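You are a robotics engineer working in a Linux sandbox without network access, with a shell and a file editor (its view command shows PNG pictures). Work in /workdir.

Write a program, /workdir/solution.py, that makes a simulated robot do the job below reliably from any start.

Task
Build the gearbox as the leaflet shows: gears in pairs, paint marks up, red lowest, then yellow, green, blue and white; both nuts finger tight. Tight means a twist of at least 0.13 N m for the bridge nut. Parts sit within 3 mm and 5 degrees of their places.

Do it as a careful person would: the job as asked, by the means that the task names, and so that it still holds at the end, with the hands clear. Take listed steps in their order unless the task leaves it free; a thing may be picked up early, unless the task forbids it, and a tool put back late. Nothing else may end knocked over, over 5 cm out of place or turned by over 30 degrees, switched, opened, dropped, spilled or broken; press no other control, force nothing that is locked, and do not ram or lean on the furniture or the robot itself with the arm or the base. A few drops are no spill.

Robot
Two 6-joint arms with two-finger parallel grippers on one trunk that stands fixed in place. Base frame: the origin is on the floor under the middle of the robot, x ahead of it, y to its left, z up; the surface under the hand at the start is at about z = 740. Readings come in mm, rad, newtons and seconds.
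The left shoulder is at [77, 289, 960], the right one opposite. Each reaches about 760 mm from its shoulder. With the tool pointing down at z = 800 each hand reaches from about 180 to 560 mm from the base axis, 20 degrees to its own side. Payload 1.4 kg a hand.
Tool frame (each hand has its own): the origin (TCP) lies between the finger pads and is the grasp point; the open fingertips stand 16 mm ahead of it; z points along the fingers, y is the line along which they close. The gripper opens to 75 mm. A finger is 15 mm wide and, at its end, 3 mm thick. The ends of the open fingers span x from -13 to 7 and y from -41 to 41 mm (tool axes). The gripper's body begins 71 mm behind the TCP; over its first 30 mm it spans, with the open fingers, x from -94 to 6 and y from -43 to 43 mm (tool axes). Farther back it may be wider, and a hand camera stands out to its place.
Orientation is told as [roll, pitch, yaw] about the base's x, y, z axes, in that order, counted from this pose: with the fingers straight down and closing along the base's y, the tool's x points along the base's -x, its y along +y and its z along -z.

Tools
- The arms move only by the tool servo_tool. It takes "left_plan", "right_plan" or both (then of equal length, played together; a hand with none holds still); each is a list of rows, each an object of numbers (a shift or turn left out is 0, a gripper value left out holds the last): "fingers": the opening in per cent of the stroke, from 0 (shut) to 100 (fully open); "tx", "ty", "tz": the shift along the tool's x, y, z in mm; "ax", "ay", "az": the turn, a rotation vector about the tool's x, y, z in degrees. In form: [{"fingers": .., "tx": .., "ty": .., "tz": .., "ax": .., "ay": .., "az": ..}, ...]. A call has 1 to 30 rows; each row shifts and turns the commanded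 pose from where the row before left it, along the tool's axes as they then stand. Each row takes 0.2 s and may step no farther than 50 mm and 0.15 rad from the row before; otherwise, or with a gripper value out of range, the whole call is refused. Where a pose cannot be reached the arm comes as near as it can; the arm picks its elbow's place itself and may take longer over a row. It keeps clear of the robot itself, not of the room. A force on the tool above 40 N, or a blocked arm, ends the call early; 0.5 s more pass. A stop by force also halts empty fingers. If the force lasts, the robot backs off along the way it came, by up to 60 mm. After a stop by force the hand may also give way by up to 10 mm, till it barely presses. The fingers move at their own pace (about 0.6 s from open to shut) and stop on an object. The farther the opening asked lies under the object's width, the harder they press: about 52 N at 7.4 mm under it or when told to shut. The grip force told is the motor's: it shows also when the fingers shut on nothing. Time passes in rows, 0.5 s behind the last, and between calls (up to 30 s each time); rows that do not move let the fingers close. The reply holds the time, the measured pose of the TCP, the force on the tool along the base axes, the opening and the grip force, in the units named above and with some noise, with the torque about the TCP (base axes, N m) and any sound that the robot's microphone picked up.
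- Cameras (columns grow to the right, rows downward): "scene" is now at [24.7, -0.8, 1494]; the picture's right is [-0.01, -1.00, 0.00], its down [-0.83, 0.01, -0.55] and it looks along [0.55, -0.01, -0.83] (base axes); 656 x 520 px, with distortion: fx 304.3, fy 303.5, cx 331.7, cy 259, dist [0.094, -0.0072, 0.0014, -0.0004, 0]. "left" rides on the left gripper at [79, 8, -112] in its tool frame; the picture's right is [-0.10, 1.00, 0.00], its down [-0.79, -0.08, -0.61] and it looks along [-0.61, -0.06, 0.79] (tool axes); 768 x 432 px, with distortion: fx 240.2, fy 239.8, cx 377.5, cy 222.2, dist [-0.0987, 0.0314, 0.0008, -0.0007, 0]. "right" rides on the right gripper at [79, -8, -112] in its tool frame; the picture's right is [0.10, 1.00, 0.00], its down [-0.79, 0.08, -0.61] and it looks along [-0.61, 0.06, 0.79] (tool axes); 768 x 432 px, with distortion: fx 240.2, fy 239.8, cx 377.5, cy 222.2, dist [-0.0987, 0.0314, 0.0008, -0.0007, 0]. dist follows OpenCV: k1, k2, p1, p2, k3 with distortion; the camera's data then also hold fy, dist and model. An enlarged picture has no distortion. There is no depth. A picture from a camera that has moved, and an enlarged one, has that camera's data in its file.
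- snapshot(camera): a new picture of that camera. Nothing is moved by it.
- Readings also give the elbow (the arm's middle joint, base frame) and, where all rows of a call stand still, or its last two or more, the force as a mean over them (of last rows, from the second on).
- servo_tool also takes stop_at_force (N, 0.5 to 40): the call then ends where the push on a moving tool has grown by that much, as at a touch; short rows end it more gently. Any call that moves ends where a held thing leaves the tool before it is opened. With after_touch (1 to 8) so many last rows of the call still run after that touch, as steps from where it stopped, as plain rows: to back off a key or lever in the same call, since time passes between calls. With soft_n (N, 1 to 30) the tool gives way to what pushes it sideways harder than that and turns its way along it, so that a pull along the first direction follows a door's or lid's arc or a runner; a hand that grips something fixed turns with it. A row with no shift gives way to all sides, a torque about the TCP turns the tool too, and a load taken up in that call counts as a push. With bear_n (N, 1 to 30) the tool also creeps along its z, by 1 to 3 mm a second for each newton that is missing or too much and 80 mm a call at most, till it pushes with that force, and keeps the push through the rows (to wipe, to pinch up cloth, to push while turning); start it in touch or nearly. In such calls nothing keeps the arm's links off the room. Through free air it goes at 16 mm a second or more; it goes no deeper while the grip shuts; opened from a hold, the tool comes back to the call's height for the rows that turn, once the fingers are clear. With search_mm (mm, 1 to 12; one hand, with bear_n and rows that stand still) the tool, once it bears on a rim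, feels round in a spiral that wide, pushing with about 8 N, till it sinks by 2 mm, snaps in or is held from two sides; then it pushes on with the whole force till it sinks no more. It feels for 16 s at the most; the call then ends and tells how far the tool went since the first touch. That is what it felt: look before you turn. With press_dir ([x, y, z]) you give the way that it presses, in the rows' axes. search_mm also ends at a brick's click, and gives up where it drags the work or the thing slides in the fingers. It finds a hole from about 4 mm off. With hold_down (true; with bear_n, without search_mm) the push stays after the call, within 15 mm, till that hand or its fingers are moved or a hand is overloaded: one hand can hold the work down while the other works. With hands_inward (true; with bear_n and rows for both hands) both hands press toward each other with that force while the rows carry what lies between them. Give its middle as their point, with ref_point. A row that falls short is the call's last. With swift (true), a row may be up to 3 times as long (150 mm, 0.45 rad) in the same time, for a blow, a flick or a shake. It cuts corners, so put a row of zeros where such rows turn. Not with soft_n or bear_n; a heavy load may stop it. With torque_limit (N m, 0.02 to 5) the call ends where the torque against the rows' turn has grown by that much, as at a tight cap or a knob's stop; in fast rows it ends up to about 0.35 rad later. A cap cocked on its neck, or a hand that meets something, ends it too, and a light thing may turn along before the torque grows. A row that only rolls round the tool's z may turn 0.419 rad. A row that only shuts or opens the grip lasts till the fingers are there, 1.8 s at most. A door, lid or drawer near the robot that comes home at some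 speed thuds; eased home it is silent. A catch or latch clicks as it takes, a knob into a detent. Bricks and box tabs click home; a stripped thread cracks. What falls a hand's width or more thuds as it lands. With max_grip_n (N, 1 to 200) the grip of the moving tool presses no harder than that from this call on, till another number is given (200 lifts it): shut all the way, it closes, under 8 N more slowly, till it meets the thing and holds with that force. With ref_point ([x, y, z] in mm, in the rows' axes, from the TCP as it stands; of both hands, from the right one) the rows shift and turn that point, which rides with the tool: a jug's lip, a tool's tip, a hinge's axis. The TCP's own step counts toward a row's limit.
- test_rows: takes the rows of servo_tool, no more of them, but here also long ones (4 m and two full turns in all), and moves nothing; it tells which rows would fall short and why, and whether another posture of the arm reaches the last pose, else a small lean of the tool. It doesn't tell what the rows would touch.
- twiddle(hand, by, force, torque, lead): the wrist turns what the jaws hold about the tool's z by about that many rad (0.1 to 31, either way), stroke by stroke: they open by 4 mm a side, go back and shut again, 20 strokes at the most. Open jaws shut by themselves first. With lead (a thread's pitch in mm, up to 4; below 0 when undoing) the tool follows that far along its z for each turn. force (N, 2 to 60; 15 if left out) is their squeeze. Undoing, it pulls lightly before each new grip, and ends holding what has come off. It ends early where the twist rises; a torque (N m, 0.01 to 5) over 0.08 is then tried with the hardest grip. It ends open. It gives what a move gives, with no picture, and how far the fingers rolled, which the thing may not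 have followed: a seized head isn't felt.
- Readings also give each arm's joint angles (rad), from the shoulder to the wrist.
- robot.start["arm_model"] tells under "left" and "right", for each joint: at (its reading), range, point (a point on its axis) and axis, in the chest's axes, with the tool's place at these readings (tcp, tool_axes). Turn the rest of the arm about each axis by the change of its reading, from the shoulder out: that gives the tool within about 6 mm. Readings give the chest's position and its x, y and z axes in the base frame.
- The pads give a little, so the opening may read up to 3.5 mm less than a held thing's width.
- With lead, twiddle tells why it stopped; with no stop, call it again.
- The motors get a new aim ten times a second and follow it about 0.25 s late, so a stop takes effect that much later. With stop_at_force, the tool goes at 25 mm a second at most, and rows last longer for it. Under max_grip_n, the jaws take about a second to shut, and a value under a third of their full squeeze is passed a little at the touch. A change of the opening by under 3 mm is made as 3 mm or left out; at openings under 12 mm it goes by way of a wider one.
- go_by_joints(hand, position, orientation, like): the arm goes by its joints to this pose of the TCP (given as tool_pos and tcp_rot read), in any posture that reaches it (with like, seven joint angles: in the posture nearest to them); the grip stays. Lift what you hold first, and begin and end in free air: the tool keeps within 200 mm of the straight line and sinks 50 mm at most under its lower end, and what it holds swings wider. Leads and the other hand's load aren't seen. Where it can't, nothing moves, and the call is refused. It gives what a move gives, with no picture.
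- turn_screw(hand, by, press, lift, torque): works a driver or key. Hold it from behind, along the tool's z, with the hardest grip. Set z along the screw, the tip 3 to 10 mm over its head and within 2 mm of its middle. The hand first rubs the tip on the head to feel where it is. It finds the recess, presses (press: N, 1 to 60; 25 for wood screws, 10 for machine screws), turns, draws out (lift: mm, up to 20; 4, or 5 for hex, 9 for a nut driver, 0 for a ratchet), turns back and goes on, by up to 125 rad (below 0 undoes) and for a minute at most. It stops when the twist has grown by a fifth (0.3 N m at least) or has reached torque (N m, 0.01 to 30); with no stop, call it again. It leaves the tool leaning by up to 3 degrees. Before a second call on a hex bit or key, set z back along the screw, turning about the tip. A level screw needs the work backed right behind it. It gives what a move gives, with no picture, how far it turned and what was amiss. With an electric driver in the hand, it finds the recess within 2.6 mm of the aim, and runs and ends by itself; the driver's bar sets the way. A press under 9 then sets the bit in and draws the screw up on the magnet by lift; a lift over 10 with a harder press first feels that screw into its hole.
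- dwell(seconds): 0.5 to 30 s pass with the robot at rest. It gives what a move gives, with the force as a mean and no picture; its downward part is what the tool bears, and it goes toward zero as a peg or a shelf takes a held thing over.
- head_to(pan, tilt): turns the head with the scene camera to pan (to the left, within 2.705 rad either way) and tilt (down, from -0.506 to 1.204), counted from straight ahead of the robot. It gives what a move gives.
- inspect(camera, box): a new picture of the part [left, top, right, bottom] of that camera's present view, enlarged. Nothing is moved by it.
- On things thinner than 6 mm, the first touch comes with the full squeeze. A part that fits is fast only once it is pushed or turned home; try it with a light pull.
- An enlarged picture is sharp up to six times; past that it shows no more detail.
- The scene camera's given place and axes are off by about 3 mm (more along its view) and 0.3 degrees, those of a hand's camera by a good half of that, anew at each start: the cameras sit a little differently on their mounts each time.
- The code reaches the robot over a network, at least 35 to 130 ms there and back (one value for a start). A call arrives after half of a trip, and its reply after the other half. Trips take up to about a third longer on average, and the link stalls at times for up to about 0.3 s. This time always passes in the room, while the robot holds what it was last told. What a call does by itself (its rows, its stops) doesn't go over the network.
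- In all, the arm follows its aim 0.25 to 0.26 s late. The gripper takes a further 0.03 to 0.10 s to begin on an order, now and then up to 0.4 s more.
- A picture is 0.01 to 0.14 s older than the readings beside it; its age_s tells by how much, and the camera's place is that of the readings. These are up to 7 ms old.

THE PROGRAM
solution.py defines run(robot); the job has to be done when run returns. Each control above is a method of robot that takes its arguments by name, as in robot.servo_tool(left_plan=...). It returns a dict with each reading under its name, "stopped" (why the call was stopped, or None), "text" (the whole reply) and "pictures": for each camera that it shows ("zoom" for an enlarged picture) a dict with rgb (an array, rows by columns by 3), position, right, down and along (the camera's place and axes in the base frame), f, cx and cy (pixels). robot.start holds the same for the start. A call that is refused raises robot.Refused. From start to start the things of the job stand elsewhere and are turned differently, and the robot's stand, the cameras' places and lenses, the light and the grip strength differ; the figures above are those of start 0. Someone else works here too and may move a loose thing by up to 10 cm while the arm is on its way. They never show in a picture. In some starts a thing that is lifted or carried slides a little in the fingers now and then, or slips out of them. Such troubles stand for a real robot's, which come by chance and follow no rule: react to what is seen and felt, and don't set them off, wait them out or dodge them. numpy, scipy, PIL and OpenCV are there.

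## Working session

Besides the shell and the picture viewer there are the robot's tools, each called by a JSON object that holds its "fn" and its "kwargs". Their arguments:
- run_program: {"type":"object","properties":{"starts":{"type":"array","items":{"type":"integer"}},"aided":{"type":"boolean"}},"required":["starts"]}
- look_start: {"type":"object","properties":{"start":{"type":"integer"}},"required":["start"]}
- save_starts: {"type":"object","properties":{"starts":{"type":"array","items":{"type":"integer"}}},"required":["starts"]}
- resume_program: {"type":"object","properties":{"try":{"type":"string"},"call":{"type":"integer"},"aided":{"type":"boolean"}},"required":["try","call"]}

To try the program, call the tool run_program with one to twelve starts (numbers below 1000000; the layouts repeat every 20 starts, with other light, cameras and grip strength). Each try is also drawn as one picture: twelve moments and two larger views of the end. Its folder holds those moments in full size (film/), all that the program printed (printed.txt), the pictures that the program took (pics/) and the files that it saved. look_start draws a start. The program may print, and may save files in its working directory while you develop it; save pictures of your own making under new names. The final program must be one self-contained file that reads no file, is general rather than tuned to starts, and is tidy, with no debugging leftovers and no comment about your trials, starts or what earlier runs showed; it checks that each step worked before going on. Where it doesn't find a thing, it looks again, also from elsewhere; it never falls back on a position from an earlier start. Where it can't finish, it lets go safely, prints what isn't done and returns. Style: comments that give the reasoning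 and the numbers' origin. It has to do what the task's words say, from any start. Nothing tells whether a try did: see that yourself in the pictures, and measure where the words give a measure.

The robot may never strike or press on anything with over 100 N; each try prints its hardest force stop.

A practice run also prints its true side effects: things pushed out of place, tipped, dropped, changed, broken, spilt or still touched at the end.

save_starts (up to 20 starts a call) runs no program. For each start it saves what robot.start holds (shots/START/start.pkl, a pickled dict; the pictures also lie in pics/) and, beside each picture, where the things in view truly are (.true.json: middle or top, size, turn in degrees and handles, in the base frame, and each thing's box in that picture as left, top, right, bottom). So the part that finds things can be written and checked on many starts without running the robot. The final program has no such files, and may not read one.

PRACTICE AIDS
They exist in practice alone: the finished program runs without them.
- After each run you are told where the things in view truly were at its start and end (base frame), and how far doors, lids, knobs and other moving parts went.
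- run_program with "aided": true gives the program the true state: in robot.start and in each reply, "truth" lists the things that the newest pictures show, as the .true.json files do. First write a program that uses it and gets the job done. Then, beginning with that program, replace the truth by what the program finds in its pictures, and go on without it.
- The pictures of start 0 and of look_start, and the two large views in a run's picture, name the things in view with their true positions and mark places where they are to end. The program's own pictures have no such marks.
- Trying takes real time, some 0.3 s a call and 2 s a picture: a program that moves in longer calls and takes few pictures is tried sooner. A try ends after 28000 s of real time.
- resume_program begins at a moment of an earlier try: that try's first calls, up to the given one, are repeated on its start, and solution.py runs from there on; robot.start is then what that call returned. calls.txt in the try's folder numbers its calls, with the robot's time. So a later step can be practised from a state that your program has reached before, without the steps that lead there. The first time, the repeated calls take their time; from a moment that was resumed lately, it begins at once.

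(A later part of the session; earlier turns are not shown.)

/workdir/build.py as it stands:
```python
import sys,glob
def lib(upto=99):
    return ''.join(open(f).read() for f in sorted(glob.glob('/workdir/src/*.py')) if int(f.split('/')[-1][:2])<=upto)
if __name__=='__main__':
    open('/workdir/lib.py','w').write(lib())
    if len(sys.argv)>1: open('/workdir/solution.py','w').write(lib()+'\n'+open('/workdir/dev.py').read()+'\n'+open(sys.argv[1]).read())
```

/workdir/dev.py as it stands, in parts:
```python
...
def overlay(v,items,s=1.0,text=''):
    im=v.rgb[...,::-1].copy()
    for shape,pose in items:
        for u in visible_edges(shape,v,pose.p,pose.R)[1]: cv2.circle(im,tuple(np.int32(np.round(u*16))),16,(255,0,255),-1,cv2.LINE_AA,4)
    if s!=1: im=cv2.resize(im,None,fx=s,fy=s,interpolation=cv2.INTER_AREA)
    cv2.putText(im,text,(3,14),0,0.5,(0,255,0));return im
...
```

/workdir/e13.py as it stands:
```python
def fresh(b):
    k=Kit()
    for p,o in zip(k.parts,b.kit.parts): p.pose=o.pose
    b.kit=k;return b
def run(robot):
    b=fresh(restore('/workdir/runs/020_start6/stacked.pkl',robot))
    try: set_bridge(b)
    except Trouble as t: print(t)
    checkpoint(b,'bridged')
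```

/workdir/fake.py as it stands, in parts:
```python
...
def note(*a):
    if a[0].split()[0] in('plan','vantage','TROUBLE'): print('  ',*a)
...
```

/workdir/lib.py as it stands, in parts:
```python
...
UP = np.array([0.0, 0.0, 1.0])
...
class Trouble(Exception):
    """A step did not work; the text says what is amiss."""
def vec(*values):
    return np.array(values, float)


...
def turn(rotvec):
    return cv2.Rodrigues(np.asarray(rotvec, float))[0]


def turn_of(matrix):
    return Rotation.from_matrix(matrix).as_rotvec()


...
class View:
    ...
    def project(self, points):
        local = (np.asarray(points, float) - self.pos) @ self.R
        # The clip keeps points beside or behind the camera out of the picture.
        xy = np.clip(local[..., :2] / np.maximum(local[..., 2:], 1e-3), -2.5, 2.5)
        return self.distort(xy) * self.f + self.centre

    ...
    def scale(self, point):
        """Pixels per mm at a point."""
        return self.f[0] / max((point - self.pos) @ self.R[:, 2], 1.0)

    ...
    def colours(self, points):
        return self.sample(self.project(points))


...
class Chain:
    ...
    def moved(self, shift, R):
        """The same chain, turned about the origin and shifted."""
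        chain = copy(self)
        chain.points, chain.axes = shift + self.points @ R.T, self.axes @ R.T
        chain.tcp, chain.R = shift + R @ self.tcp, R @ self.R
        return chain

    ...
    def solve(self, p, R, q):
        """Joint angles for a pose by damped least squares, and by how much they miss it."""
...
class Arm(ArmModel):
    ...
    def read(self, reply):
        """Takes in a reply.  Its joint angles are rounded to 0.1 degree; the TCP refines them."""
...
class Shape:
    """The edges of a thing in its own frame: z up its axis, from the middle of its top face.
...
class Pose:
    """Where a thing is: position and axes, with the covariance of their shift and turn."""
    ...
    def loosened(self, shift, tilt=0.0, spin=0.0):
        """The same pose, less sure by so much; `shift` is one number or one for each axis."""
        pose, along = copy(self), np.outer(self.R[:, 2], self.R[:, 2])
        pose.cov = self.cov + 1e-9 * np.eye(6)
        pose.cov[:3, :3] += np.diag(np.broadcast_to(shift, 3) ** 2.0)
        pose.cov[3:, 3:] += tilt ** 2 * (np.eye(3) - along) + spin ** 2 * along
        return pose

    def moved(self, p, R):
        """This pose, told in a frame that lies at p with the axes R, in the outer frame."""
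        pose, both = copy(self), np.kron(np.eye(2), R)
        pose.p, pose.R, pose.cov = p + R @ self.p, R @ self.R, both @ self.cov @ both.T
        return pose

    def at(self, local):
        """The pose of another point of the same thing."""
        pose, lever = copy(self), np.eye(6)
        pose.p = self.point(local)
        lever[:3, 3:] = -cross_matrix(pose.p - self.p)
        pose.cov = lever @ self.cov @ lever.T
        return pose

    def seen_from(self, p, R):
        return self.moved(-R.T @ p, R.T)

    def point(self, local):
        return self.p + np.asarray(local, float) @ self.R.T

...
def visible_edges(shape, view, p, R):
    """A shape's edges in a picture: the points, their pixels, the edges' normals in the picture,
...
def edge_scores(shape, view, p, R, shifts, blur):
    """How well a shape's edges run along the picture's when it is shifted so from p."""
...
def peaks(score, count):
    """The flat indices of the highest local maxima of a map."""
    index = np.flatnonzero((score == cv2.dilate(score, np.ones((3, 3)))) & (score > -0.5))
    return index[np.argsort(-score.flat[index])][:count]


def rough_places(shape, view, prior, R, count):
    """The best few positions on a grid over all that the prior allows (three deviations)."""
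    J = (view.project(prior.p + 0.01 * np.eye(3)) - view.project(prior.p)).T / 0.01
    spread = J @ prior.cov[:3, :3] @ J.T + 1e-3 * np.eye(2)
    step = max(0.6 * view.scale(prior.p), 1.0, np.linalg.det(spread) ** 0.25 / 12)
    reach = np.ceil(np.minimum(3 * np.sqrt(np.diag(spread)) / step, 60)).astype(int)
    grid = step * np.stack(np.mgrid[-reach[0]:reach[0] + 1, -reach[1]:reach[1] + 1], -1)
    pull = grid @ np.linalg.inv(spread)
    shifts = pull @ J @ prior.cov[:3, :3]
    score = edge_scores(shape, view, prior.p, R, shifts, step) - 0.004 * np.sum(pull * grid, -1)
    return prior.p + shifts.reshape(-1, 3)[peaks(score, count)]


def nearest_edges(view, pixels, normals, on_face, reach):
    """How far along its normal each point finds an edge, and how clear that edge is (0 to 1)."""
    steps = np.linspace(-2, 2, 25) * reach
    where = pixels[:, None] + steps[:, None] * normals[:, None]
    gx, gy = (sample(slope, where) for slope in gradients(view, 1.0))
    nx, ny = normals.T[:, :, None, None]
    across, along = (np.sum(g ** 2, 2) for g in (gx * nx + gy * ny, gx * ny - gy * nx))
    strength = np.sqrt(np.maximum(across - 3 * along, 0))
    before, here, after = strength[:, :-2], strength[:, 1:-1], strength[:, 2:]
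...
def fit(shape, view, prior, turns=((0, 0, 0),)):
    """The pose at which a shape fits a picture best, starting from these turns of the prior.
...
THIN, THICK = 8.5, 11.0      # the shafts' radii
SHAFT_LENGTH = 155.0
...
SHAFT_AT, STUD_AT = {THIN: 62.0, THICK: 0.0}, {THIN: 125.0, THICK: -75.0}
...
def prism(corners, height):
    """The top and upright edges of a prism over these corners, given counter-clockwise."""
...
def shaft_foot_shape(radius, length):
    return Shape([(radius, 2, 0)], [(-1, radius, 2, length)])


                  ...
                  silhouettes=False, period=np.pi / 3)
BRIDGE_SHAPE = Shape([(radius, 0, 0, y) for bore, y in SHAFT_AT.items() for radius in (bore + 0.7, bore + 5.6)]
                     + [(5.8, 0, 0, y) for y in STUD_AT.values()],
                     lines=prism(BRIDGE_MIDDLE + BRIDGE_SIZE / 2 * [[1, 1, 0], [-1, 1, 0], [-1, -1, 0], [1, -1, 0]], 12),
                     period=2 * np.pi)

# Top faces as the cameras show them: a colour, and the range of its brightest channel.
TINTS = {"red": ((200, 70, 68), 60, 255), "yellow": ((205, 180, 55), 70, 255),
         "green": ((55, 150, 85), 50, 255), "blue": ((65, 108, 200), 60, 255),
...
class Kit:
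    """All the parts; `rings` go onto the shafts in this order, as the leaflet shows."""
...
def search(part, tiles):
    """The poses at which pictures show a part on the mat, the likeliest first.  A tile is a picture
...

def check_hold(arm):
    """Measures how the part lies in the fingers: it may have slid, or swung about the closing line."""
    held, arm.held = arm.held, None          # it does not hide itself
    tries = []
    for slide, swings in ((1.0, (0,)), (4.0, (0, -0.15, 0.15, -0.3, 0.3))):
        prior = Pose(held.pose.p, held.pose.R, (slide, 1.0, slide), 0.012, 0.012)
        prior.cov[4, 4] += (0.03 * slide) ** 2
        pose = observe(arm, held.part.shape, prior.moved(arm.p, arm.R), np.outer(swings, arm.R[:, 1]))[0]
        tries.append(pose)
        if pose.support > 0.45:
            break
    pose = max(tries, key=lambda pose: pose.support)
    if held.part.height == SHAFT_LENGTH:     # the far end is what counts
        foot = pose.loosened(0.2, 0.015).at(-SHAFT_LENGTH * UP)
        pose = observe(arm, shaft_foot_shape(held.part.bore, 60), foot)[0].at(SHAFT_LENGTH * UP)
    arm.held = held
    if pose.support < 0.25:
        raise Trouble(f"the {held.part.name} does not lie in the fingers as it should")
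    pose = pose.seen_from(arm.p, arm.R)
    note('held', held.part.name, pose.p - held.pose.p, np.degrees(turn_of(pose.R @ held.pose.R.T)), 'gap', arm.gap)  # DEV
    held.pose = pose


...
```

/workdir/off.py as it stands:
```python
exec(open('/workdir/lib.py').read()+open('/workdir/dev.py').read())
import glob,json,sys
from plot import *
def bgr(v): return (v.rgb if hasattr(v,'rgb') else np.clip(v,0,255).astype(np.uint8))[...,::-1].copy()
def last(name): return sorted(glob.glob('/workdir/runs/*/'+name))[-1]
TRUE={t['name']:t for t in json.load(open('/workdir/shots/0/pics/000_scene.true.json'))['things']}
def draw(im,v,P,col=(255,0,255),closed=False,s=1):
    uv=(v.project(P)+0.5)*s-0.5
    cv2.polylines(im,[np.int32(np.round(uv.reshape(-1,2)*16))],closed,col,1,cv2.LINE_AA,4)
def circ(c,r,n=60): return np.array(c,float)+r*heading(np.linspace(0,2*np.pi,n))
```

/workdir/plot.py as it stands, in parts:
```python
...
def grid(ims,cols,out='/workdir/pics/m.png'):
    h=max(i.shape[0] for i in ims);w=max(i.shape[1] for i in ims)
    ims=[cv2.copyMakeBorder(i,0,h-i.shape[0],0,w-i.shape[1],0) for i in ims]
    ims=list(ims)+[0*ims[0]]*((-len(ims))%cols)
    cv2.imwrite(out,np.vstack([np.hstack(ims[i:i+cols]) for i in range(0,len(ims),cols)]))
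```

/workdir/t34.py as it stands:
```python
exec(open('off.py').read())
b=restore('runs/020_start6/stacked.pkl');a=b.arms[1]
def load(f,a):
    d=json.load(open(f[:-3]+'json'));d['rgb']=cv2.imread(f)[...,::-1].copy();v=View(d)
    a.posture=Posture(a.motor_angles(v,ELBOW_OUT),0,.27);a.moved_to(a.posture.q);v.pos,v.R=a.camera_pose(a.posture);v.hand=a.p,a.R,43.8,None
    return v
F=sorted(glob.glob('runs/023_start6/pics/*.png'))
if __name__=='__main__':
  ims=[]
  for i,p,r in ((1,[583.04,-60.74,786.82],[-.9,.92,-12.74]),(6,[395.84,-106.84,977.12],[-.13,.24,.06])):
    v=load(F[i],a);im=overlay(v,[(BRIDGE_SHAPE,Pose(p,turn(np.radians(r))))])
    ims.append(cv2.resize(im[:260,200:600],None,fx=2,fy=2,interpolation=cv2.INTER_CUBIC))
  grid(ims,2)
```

View /workdir/pics/m.png

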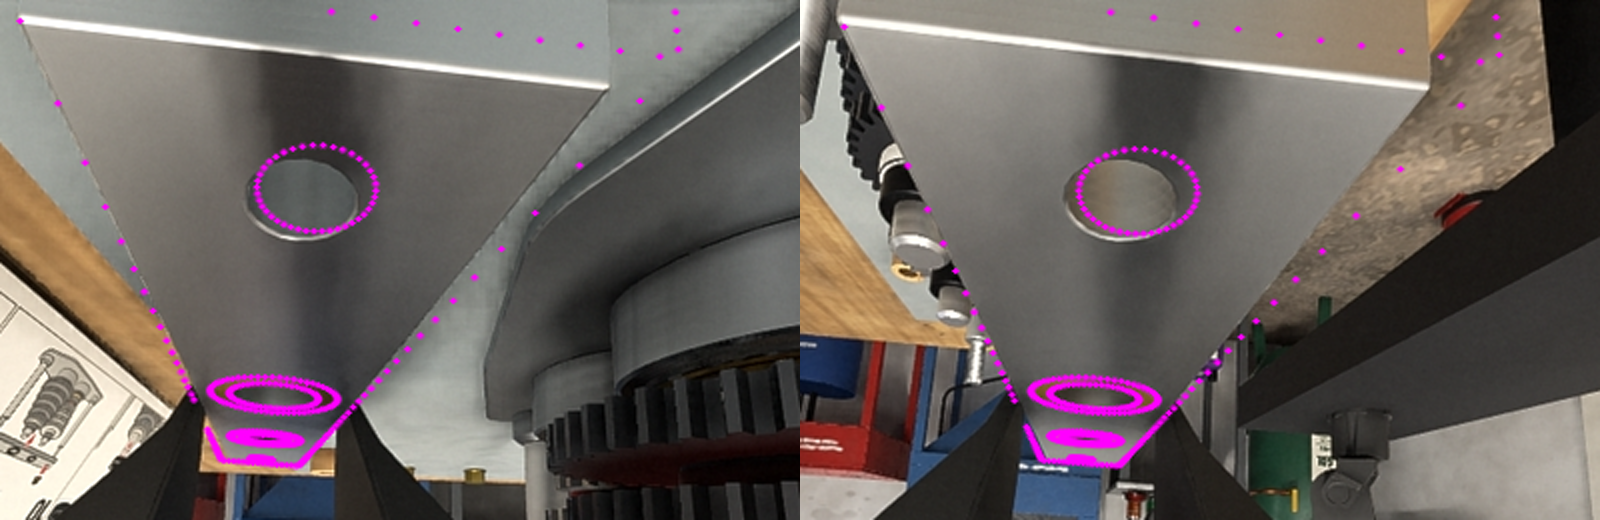

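```bash
cd /workdir && cat > ed.py <<'E'
def sub(f,a,b,n=1):
    f='/workdir/src/'+[x for x in __import__('os').listdir('/workdir/src') if x.startswith(f)][0]
    s=open(f).read();assert s.count(a)>=1,(f,a);open(f,'w').write(s.replace(a,b) if n==0 else s.replace(a,b,n))
def redef(f,name,text):
    """replace a top-level def/class by name"""
    import re
    f='/workdir/src/'+[x for x in __import__('os').listdir('/workdir/src') if x.startswith(f)][0]
    s=open(f).read();m=re.search(r'^(def|class) '+name+r'\b',s,re.M);assert m,name
    e=re.search(r'\n\n\n(?=\S)',s[m.start():]);end=m.start()+e.start()+1 if e else len(s)
    open(f,'w').write(s[:m.start()]+text.strip('\n')+'\n'+s[end:])
E
python - <<'E'
from ed import *
sub('45','''
# Top faces as the cameras''','''# Either end of the bridge, from the middle of its stud hole, with y toward the other end.
BRIDGE_END = Shape([(5.8, 0, 0)], lines=prism([(-22, 45, 0), (-22, -16, 0), (22, -16, 0), (22, 45, 0)], 12)[:3])

# Top faces as the cameras''')
sub('40','''    def at(self, local):
        """The pose of another point of the same thing."""
        pose, lever = copy(self), np.eye(6)
        pose.p = self.point(local)
''','''    def at(self, local, R=np.eye(3)):
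        """The pose of another frame on the same thing."""
        pose, lever = copy(self), np.eye(6)
        pose.p, pose.R = self.point(local), self.R @ R
''')
redef('65','check_hold','''
def observe_held(arm, part, prior, swings):
    """Where a held part is.  The ends of a long one are looked at one by one, the nearer first."""
    turns = np.outer(swings, arm.R[:, 1])
    if part.shape is BRIDGE_SHAPE:
        way = np.sign(prior.R[:, 1] @ arm.R[:, 2])
        hole, R = vec(0, STUD_AT[THICK if way > 0 else THIN], 0), np.diag([way, way, 1])
        pose, view = observe(arm, BRIDGE_END, prior.at(hole, R), turns)
        return fit(BRIDGE_SHAPE, view, pose.at(-hole @ R, R)) if pose.support > 0.25 else pose
    pose = observe(arm, part.shape, prior, turns)[0]
    if part.height == SHAFT_LENGTH and pose.support > 0.25:
        foot = pose.loosened(0.2, 0.015).at(-SHAFT_LENGTH * UP)
        pose = observe(arm, shaft_foot_shape(part.bore, 60), foot)[0].at(SHAFT_LENGTH * UP)
    return pose


def check_hold(arm):
    """Measures how the part lies in the fingers: it may have slid, or swung about the closing line."""
    held, arm.held = arm.held, None          # it does not hide itself
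    part, tries = held.part, []
    for slide, swings in ((1.0, (0,)), (4.0, (0, -0.15, 0.15, -0.3, 0.3))):
        prior = Pose(held.pose.point(part.middle), held.pose.R, (slide, 1.0, slide), 0.012, 0.012)
        prior.cov[4, 4] += (0.03 * slide) ** 2
        tries.append(observe_held(arm, part, prior.at(-part.middle).moved(arm.p, arm.R), swings))
        if tries[-1].support > 0.45:
            break
    arm.held, pose = held, max(tries, key=lambda pose: pose.support).seen_from(arm.p, arm.R)
    if pose.support < 0.25:
        raise Trouble(f"the {part.name} does not lie in the fingers as it should")
    note('held', held.part.name, pose.p - held.pose.p, np.degrees(turn_of(pose.R @ held.pose.R.T)), 'gap', arm.gap)  # DEV
    held.pose = pose
''')
E
python build.py e13.py; cat > t35.py <<'E'
__name__='x';exec(open('t34.py').read())
ims=[];kit=Kit()
def observe(arm,shape,prior,turns):
    p=fit(shape,v,prior,turns);print(p.support,p.p,np.degrees(turn_of(p.R)),np.sqrt(np.diag(p.cov))*[1,1,1,57,57,57]);return p,v
for i,p,r in ((1,[583.04,-60.74,786.82],[-.9,.92,-12.74]),(6,[395.84,-106.84,977.12],[-.13,.24,.06])):
  for slide, swings in ((1.0, (0,)), (4.0, (0, -0.15, 0.15, -0.3, 0.3))):
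    v=load(F[i],a);h=Pose(p,turn(np.radians(r))).seen_from(a.p,a.R)
    prior = Pose(h.point(kit.bridge.middle), h.R, (slide, 1.0, slide), 0.012, 0.012);prior.cov[4, 4] += (0.03 * slide) ** 2
    P=observe_held(a,kit.bridge,prior.at(-kit.bridge.middle).moved(a.p,a.R),swings);l=P.seen_from(a.p,a.R)
    print(' ->',P.support,l.point(kit.bridge.leads).ravel(),np.degrees(turn_of(P.R)),np.sqrt(np.diag(P.cov))*[1,1,1,57,57,57])
    im=overlay(v,[(BRIDGE_SHAPE,P)])
    ims.append(cv2.resize(im[:260,200:600],None,fx=2,fy=2,interpolation=cv2.INTER_CUBIC))
grid(ims,2)
E
python t35.py
```

```text
0.4051633867702855 [ 567.98 -133.95  789.38] [ -1.56   1.02 -12.22] [0.12 0.34 0.28 0.5  0.46 0.37]
 -> 0.4519113589907491 [-65.52  -0.24  85.39  78.01  -2.74 -53.87] [ -1.6    1.04 -12.15] [0.33 0.31 0.22 0.2  0.42 0.26]
0.4629623924377235 [ 568.09 -131.5   787.35] [ -4.17   1.09 -12.21] [0.13 0.45 0.34 0.77 0.41 0.3 ]
 -> 0.22711745790258533 [-57.36  -0.31  95.57  78.16  -2.46 -51.5 ] [ -4.82   1.08 -12.21] [0.35 0.3  0.28 0.24 0.37 0.27]
0.4368983489605111 [ 397.49 -181.76  978.44] [-0.71  0.25  0.62] [0.12 0.42 0.33 0.51 0.55 0.38]
 -> 0.45837558758672664 [-65.52   0.3   85.4   77.98  -2.62 -53.88] [-0.75  0.23  0.69] [0.34 0.35 0.22 0.19 0.51 0.27]
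0.44313241686521676 [ 397.58 -179.9   977.17] [-1.13  0.01  0.61] [0.13 0.36 0.3  0.58 0.41 0.29]
 -> 0.2855198579690396 [-65.93  -0.13  87.88  77.45  -2.75 -51.53] [-0.81  0.01  0.61] [0.33 0.28 0.25 0.22 0.38 0.26]
```

View /workdir/pics/m.png

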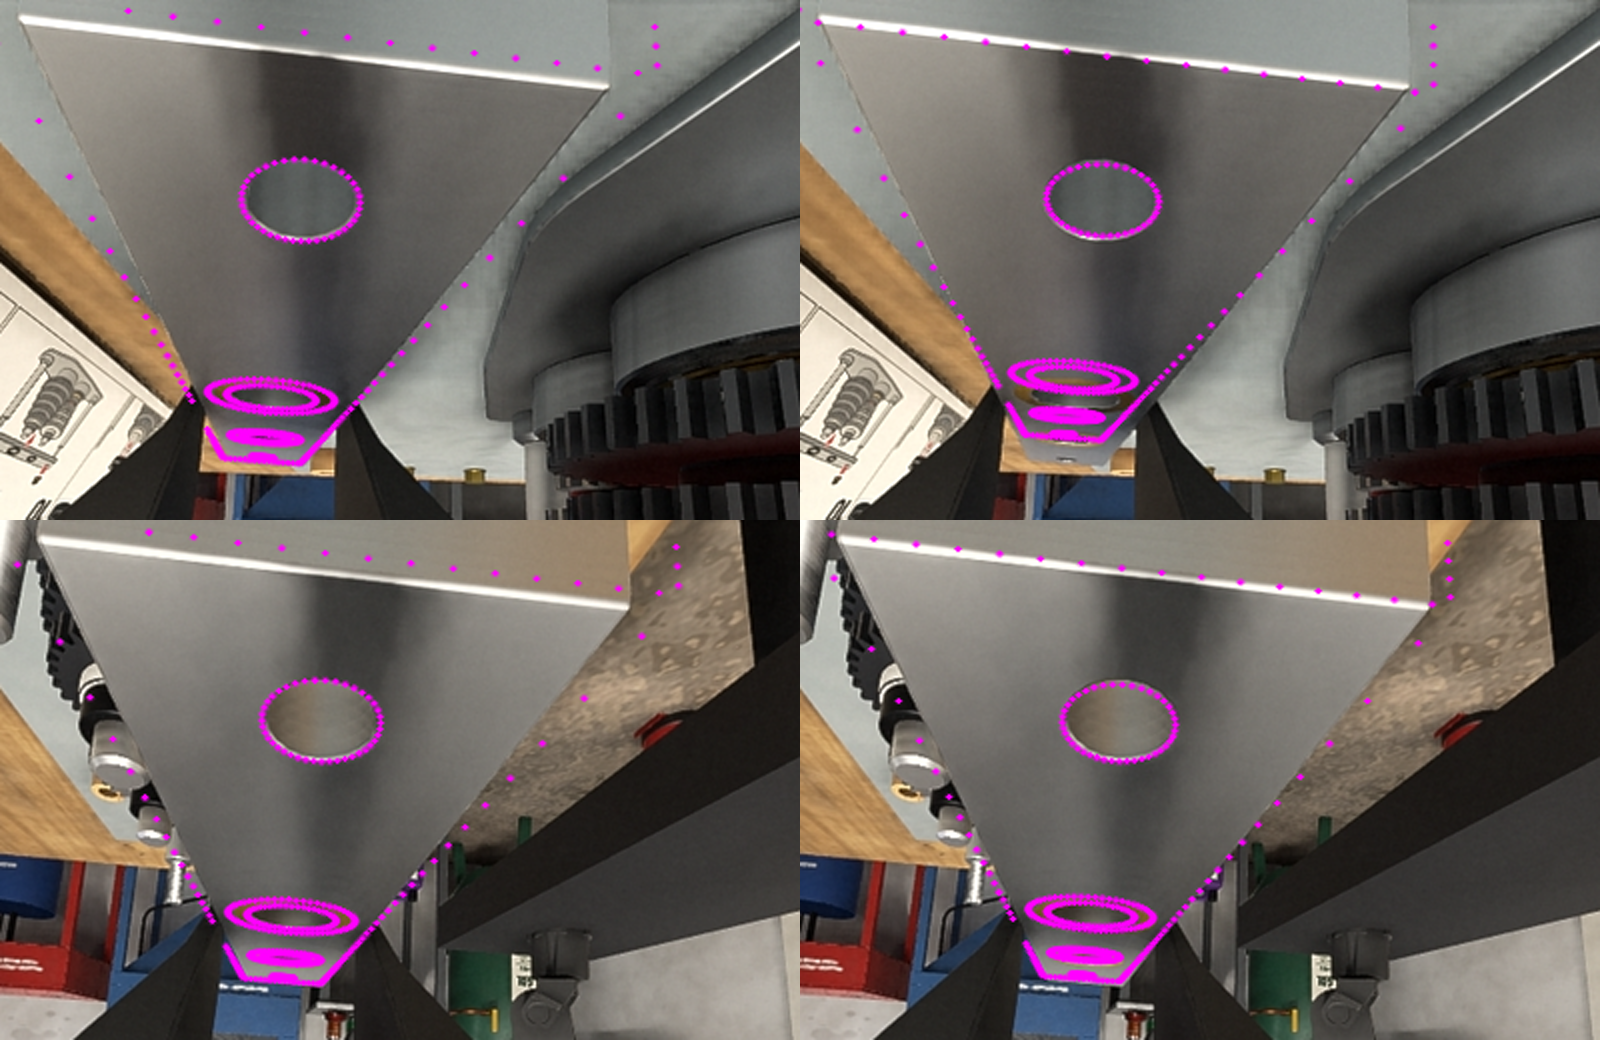

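```bash
cd /workdir && grep -l -i bridge shots/*/pics/*.true.json runs/*/pics/*.true.json 2>/dev/null | head -3; cat > t35.py <<'E'
__name__='x';exec(open('t34.py').read())
v=load(F[6],a)
im=cv2.resize(v.rgb[:260,200:560,::-1],None,fx=4,fy=4,interpolation=cv2.INTER_CUBIC)
for x in range(0,1440,80): cv2.putText(im,str(200+x//4),(x,1035),0,.4,(0,255,0));cv2.line(im,(x,1015),(x,1020),(0,255,0))
for y in range(0,1040,80): cv2.putText(im,str(y//4),(8,y+4),0,.4,(0,255,0));cv2.line(im,(0,y),(5,y),(0,255,0))
cv2.imwrite('pics/m.png',im);print(v.f,v.centre)
E
python t35.py
```

```text
[225.6 225.6] [349.7 224.4]
```

View /workdir/pics/m.png

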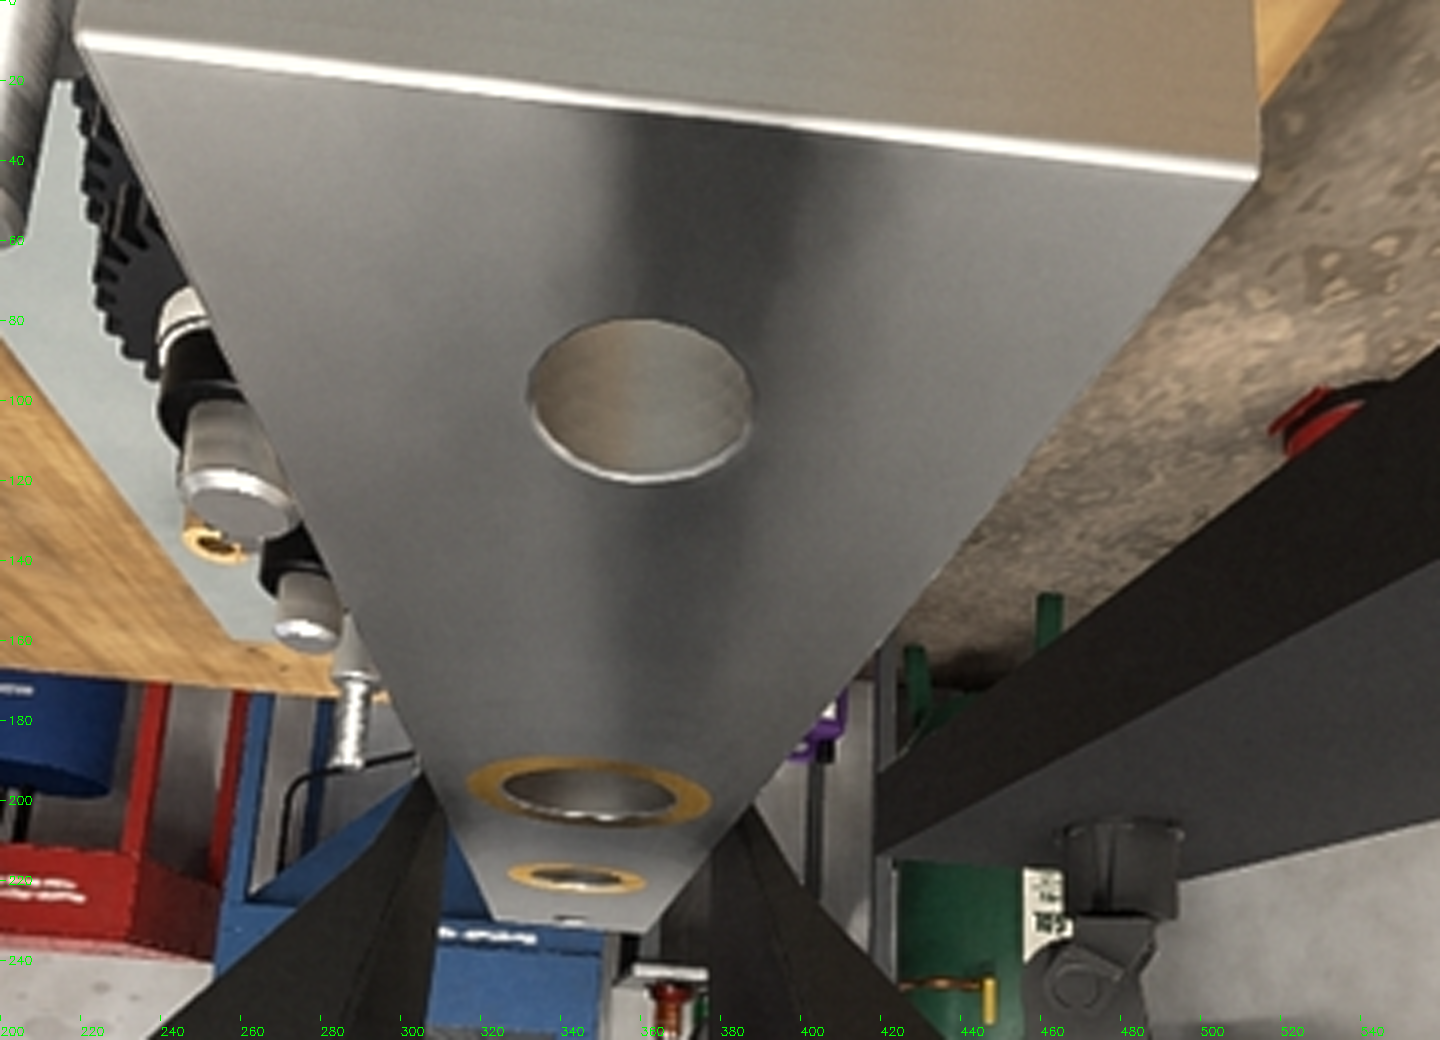

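```bash
cd /workdir && cat > t35.py <<'E'
__name__='x';exec(open('t34.py').read())
v=load(F[6],a)
src=np.float32([(219.6,10.5),(513.6,43.6),(361.5,232.6),(323.3,229)])-.4
obj=np.float32([(22,-91,0),(-22,-91,0),(-22,141,0),(22,141,0)])
K=np.array([[v.f[0],0,v.centre[0]],[0,v.f[1],v.centre[1]],[0,0,1]])
for W in (44,):
  ok,r,t=cv2.solvePnP(obj,src,K,None,flags=cv2.SOLVEPNP_SQPNP);r,t=cv2.solvePnPRefineLM(obj,src,K,None,r,t)
  print(cv2.projectPoints(obj,r,t,K,None)[0][:,0]-src)
  P=Pose(v.pos+v.R@t[:,0],v.R@turn(r[:,0]));l=P.seen_from(a.p,a.R);print(P.p,np.degrees(turn_of(P.R)),l.point([(0,-75,-12),(0,25,-12),(0,125,-12)]))
x,y=np.mgrid[-25:25:.125,-95:85:.125]
im=v.colours(P.point(np.dstack([x,y,0*x])))[...,::-1].astype(np.uint8).copy()
for yy in range(-90,85,5): cv2.line(im,(int((yy+95)*8),195),(int((yy+95)*8),205),(0,255,0));cv2.putText(im,str(yy),(int((yy+95)*8),390),0,.35,(0,255,0))
for xx in range(-20,21,2): cv2.line(im,(155,int((xx+25)*8)),(165,int((xx+25)*8)),(0,255,0));cv2.line(im,(755,int((xx+25)*8)),(765,int((xx+25)*8)),(0,255,0))
cv2.imwrite('pics/m.png',im)
E
python t35.py
```

```text
[[-0.   -0.05]
 [-0.01  0.05]
 [-0.2  -0.34]
 [ 0.26  0.35]]
[ 395.75 -102.38  975.  ] [0.12 0.44 1.13] [[ 77.13  -2.31 -48.08]
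 [  4.33  -0.09  20.44]
 [-68.47   2.13  88.97]]
```

View /workdir/pics/m.png

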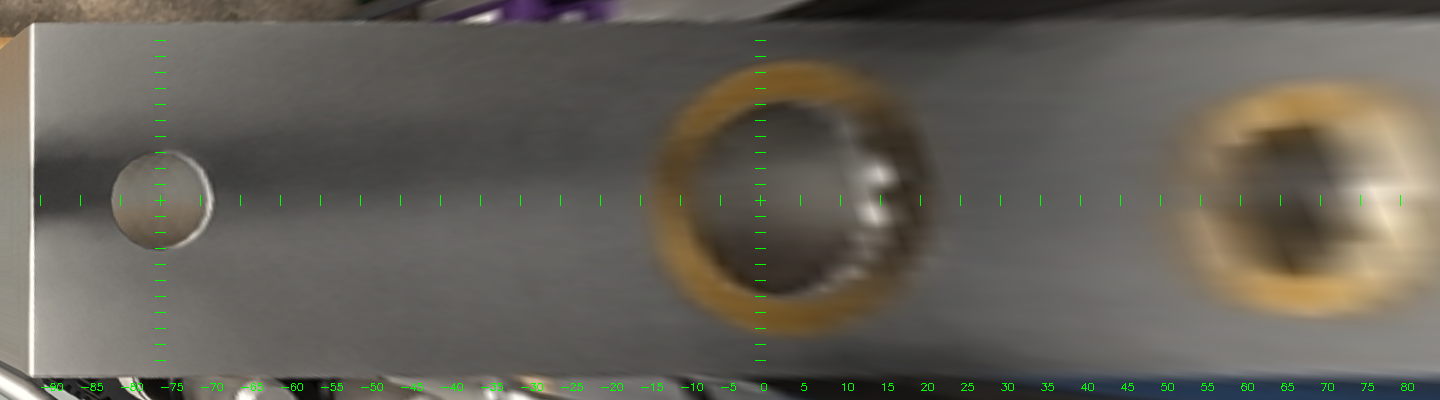

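```bash
cd /workdir && python - <<'E'
from ed import *
sub('45','[(radius, 0, 0, y) for bore','[(radius, 1, 0, y) for bore')
sub('45','[(5.8, 0, 0, y) for y','[(6.3, 0, 0, y) for y')
sub('45','Shape([(5.8, 0, 0)], lines','Shape([(6.3, 0, 0)], lines')
sub('65','(slide, 1.0, slide), 0.012, 0.012)','(slide, 1.0, slide), 0.012, 0.02)')
E
python build.py e13.py; cat > t35.py <<'E'
__name__='x';exec(open('t34.py').read())
ims=[];kit=Kit()
def observe(arm,shape,prior,turns):
    p=fit(shape,v,prior,turns);print(p.support,p.p,np.degrees(turn_of(p.R)),np.sqrt(np.diag(p.cov))*[1,1,1,57,57,57]);return p,v
for i,p,r in ((1,[583.04,-60.74,786.82],[-.9,.92,-12.74]),(6,[395.84,-106.84,977.12],[-.13,.24,.06])):
  for slide, swings in ((1.0, (0,)), (4.0, (0, -0.15, 0.15, -0.3, 0.3))):
    v=load(F[i],a);h=Pose(p,turn(np.radians(r))).seen_from(a.p,a.R)
    prior = Pose(h.point(kit.bridge.middle), h.R, (slide, 1.0, slide), 0.012, 0.02);prior.cov[4, 4] += (0.03 * slide) ** 2
    P=observe_held(a,kit.bridge,prior.at(-kit.bridge.middle).moved(a.p,a.R),swings);l=P.seen_from(a.p,a.R)
    print(' ->',P.support,l.point(kit.bridge.leads).ravel(),np.degrees(turn_of(P.R)),np.sqrt(np.diag(P.cov))*[1,1,1,57,57,57])
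    im=overlay(v,[(BRIDGE_SHAPE,P)])
    ims.append(cv2.resize(im[:260,200:600],None,fx=1.5,fy=1.5,interpolation=cv2.INTER_CUBIC))
grid(ims,2)
E
python t35.py
```

```text
0.2900442653956073 [ 563.3  -134.02  780.55] [  3.1    0.43 -14.1 ] [0.25 0.61 0.58 0.61 0.62 0.44]
 -> 0.24361718757194745 [-70.76  -2.82  79.18  84.07   1.66 -47.34] [  3.24   0.41 -14.19] [0.38 0.52 0.36 0.34 0.59 0.32]
0.3849704547322917 [ 568.59 -133.35  789.14] [ -3.27   1.25 -11.9 ] [0.13 0.44 0.36 0.72 0.44 0.31]
 -> 0.35937369461060586 [-61.88   0.02  89.68  77.85  -3.2  -53.38] [ -3.13   1.21 -11.93] [0.3  0.32 0.25 0.21 0.34 0.24]
0.31538277532278397 [ 395.57 -182.05  978.11] [-0.58  0.25  0.16] [0.14 0.31 0.24 0.45 0.49 0.36]
 -> 0.33764090941134856 [-64.83   0.73  85.71  78.45  -0.7  -53.83] [-0.85  0.27  0.27] [0.33 0.29 0.23 0.18 0.46 0.26]
0.4532664354613008 [ 397.75 -180.32  977.4 ] [-2.09  0.24  0.85] [0.2  0.42 0.34 0.66 0.42 0.33]
 -> 0.2790666912515181 [-62.57   0.5   90.15  77.82  -2.89 -52.26] [-2.02  0.22  0.83] [0.34 0.3  0.26 0.22 0.38 0.28]
```

View /workdir/pics/m.png

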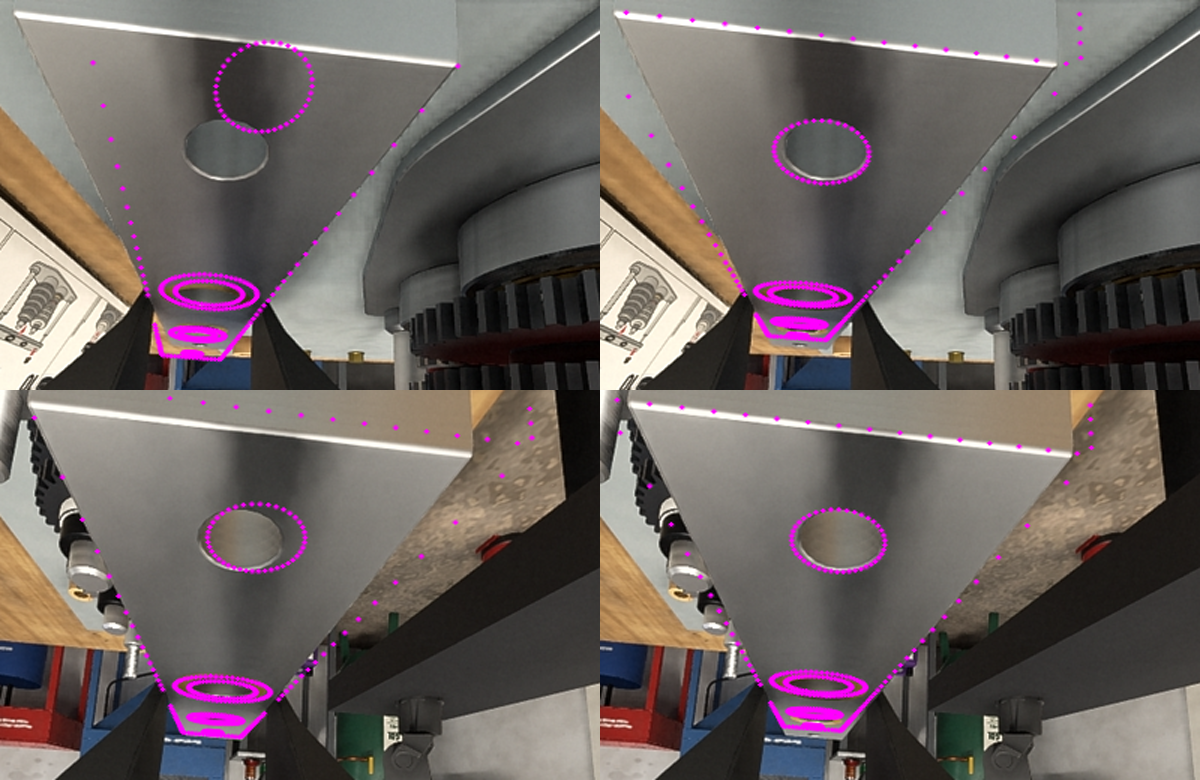

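```bash
cd /workdir && python - <<'E'
from ed import *
redef('40','rough_places','''
def rough_places(shape, view, prior, R, count):
    """The best few positions on a grid over all that the prior allows (three deviations): across
    the picture, and in as many layers of depth as make a difference to the thing's size in it."""
    cov, ray = prior.cov[:3, :3], prior.p - view.pos
    J = (view.project(prior.p + 0.01 * np.eye(3)) - view.project(prior.p)).T / 0.01
    spread = J @ cov @ J.T + 1e-3 * np.eye(2)
    step = max(0.6 * view.scale(prior.p), 1.0, np.linalg.det(spread) ** 0.25 / 12)
    reach = np.ceil(np.minimum(3 * np.sqrt(np.diag(spread)) / step, 60)).astype(int)
    grid = step * np.stack(np.mgrid[-reach[0]:reach[0] + 1, -reach[1]:reach[1] + 1], -1)
    pull = grid @ np.linalg.inv(spread)
    deep = (ray @ np.linalg.solve(cov, ray)) ** -0.5         # as a share of the distance
    pixels = visible_edges(shape, view, prior.p, R)[1]
    layers = min(int(2 * deep * np.abs(pixels - view.project(prior.p)).max(initial=0) / step), 6)
    depths = np.arange(-layers, layers + 1)[:, None, None] * 3 / (layers + 0.5)
    shifts = (pull @ J @ cov + ray) * (1 + deep * depths[..., None]) - ray
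    score = (np.array([edge_scores(shape, view, prior.p, R, layer, step) for layer in shifts])
             - 0.004 * (np.sum(pull * grid, -1) + depths ** 2))
    shifts = np.take_along_axis(shifts, score.argmax(0)[None, :, :, None], 0)
    return prior.p + shifts.reshape(-1, 3)[peaks(score.max(0), count)]
''')
sub('65','tries[-1].support > 0.45','tries[-1].support > 0.5')
E
python build.py e13.py; time python t35.py
```

```text
0.3886059706878229 [ 568.19 -131.69  787.76] [ -1.2    0.78 -12.24] [0.19 0.38 0.35 0.5  0.43 0.32]
 -> 0.3822579875963088 [-66.55  -0.08  87.6   77.46  -2.49 -51.17] [ -1.42   0.85 -12.18] [0.31 0.33 0.24 0.21 0.37 0.26]
0.6149754491031388 [ 568.39 -129.97  786.11] [  0.49   0.69 -12.16] [0.14 0.31 0.26 0.59 0.43 0.3 ]
 -> 0.35896963863237114 [-70.72   0.28  86.1   77.07  -2.32 -48.62] [  0.17   0.76 -12.14] [0.28 0.24 0.24 0.2  0.36 0.24]
0.5421066781460541 [ 397.24 -178.99  976.26] [-0.12 -0.02  0.6 ] [0.13 0.4  0.34 0.52 0.41 0.32]
 -> 0.42967615779926976 [-67.07   0.61  87.9   77.42  -2.41 -50.35] [-0.35  0.08  0.72] [0.31 0.29 0.22 0.2  0.35 0.24]
0.6426149551424679 [ 397.19 -177.92  975.33] [1.03 0.14 0.69] [0.11 0.27 0.21 0.53 0.4  0.31]
 -> 0.3635014366807318 [-69.17   0.92  87.37  77.21  -2.33 -48.88] [0.44 0.21 0.79] [0.31 0.23 0.24 0.18 0.35 0.25]
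real	0m3.981s
user	0m3.865s
sys	0m0.503s
```

View /workdir/pics/m.png

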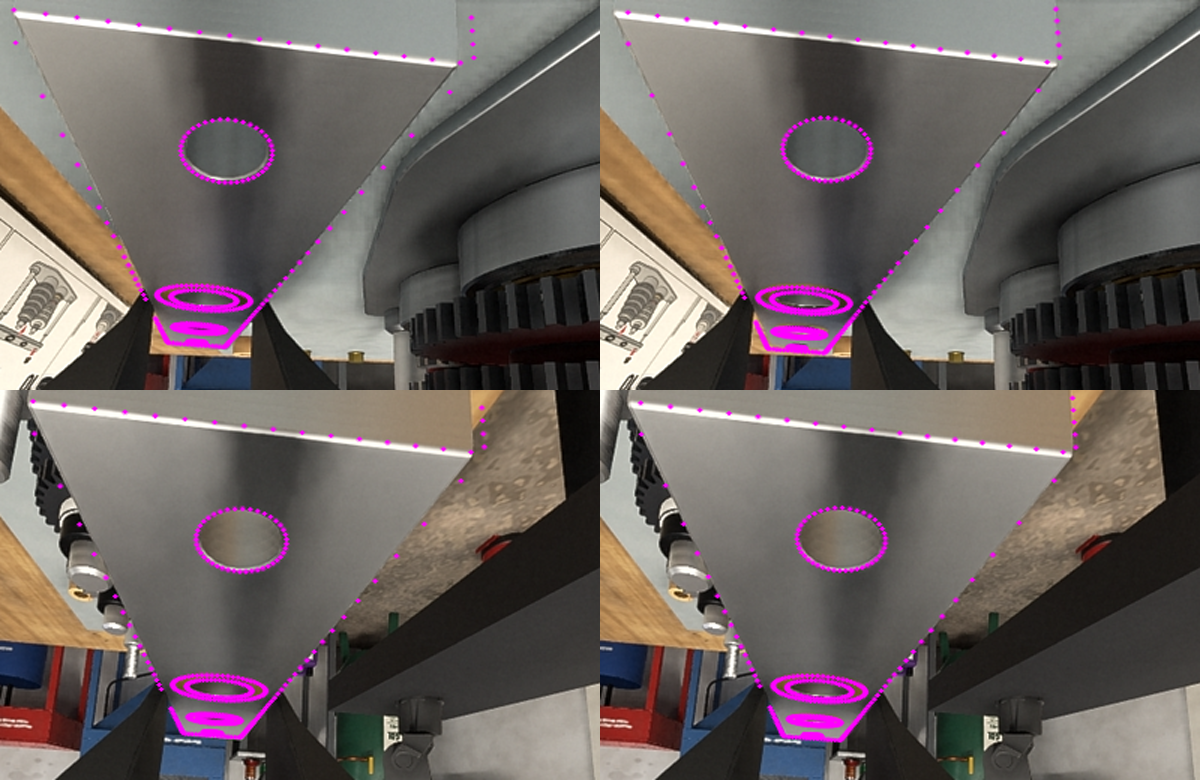

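```bash
cd /workdir && python - <<'E'
from ed import *
sub('45','prism([(-22, 45, 0), (-22, -16, 0), (22, -16, 0), (22, 45, 0)], 12)[:3]','prism([(-22, 60, 0), (-22, -16, 0), (22, -16, 0), (22, 60, 0)], 12)[:3]')
redef('65','observe_held','''
def observe_held(arm, part, pose, swings):
    """Where a held part is.  The ends of a long one are looked at one by one, the nearer first."""
    ends = [(part.shape, np.zeros(3), np.eye(3))]
    if part.shape is BRIDGE_SHAPE:
        ends = [(BRIDGE_END, vec(0, y, 0), turn(np.pi * (y > 0) * UP)) for y in STUD_AT.values()]
        ends.sort(key=lambda end: pose.point(end[1]) @ arm.R[:, 2])
    elif part.height == SHAFT_LENGTH:
        ends.append((shaft_foot_shape(part.bore, 60), -SHAFT_LENGTH * UP, np.eye(3)))
    supports = []
    for shape, origin, R in ends:
        pose = observe(arm, shape, pose.at(origin, R), np.outer(swings, arm.R[:, 1]))[0].at(-origin @ R, R.T)
        supports.append(pose.support)
        pose, swings = pose.loosened(0.15, 0.01), (0,)
    pose.support = min(supports[0], 2 * supports[-1])        # the far end is harder to see
    return pose
''')
E
python build.py e13.py
```

```text
(no output)
```

{"fn": "resume_program", "kwargs": {"try": "020_start6", "call": 442}}

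```text
start 6: the program ran to its end; ended at 686 s after 51 calls; force stops 0; side effects: none; picture: runs/024_start6/film.png
truly, at the start (base frame, mm): thin gear shaft middle [590.0, 225.0, 829.0], turned -90.0 degrees; small thrust collar middle [360.0, 65.0, 756.0], turned -90.0 degrees; red marked bright gear middle [495.0, 240.0, 761.0], turned -90.0 degrees; yellow marked bright gear middle [375.0, 150.0, 761.0], turned -90.0 degrees; green marked bright gear middle [585.0, 150.0, 761.0], turned -90.0 degrees; blue marked bright gear middle [485.0, 160.0, 761.0], turned -90.0 degrees; white marked bright gear middle [390.0, 250.0, 761.0], turned -90.0 degrees; small shaft sleeve middle [355.0, 0.0, 758.0], turned -90.0 degrees; thick gear shaft middle [590.0, -295.0, 829.0], turned -90.0 degrees; large thrust collar middle [360.0, -125.0, 756.0], turned -90.0 degrees; red marked dark gear middle [375.0, -225.0, 761.0], turned -90.0 degrees; yellow marked dark gear middle [510.0, -355.0, 761.0], turned -90.0 degrees; green marked dark gear middle [490.0, -235.0, 761.0], turned -90.0 degrees; blue marked dark gear middle [395.0, -345.0, 761.0], turned -90.0 degrees; white marked dark gear middle [587.0, -210.0, 761.0], turned -90.0 degrees; large shaft sleeve middle [355.0, -60.0, 758.0], turned -90.0 degrees
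truly, at the end (base frame, mm): thin gear shaft middle [475.0, 8.0, 834.0], turned -117.0 degrees; small thrust collar middle [475.0, 8.0, 786.0], turned -115.0 degrees; red marked bright gear middle [475.0, 8.0, 799.0], turned -133.0 degrees; yellow marked bright gear middle [475.0, 8.0, 818.0], turned -129.0 degrees; green marked bright gear middle [475.0, 8.0, 837.0], turned -139.0 degrees; blue marked bright gear middle [475.0, 8.0, 856.0], turned -79.0 degrees; white marked bright gear middle [475.0, 8.0, 875.0], turned -131.0 degrees; small shaft sleeve middle [475.0, 8.0, 891.0], turned -79.0 degrees; thick gear shaft middle [474.0, -53.0, 835.0], turned -59.0 degrees; red marked dark gear middle [475.0, -54.0, 799.0], turned -44.0 degrees; yellow marked dark gear middle [475.0, -53.0, 818.0], turned -24.0 degrees; green marked dark gear middle [474.0, -53.0, 837.0], turned -40.0 degrees; blue marked dark gear middle [474.0, -53.0, 856.0], turned -23.0 degrees; white marked dark gear middle [474.0, -53.0, 875.0], turned -40.0 degrees; large shaft sleeve middle [474.0, -53.0, 891.0], turned -170.0 degrees; bearing bridge middle [475.0, -29.0, 904.0], turned -90.0 degrees
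```

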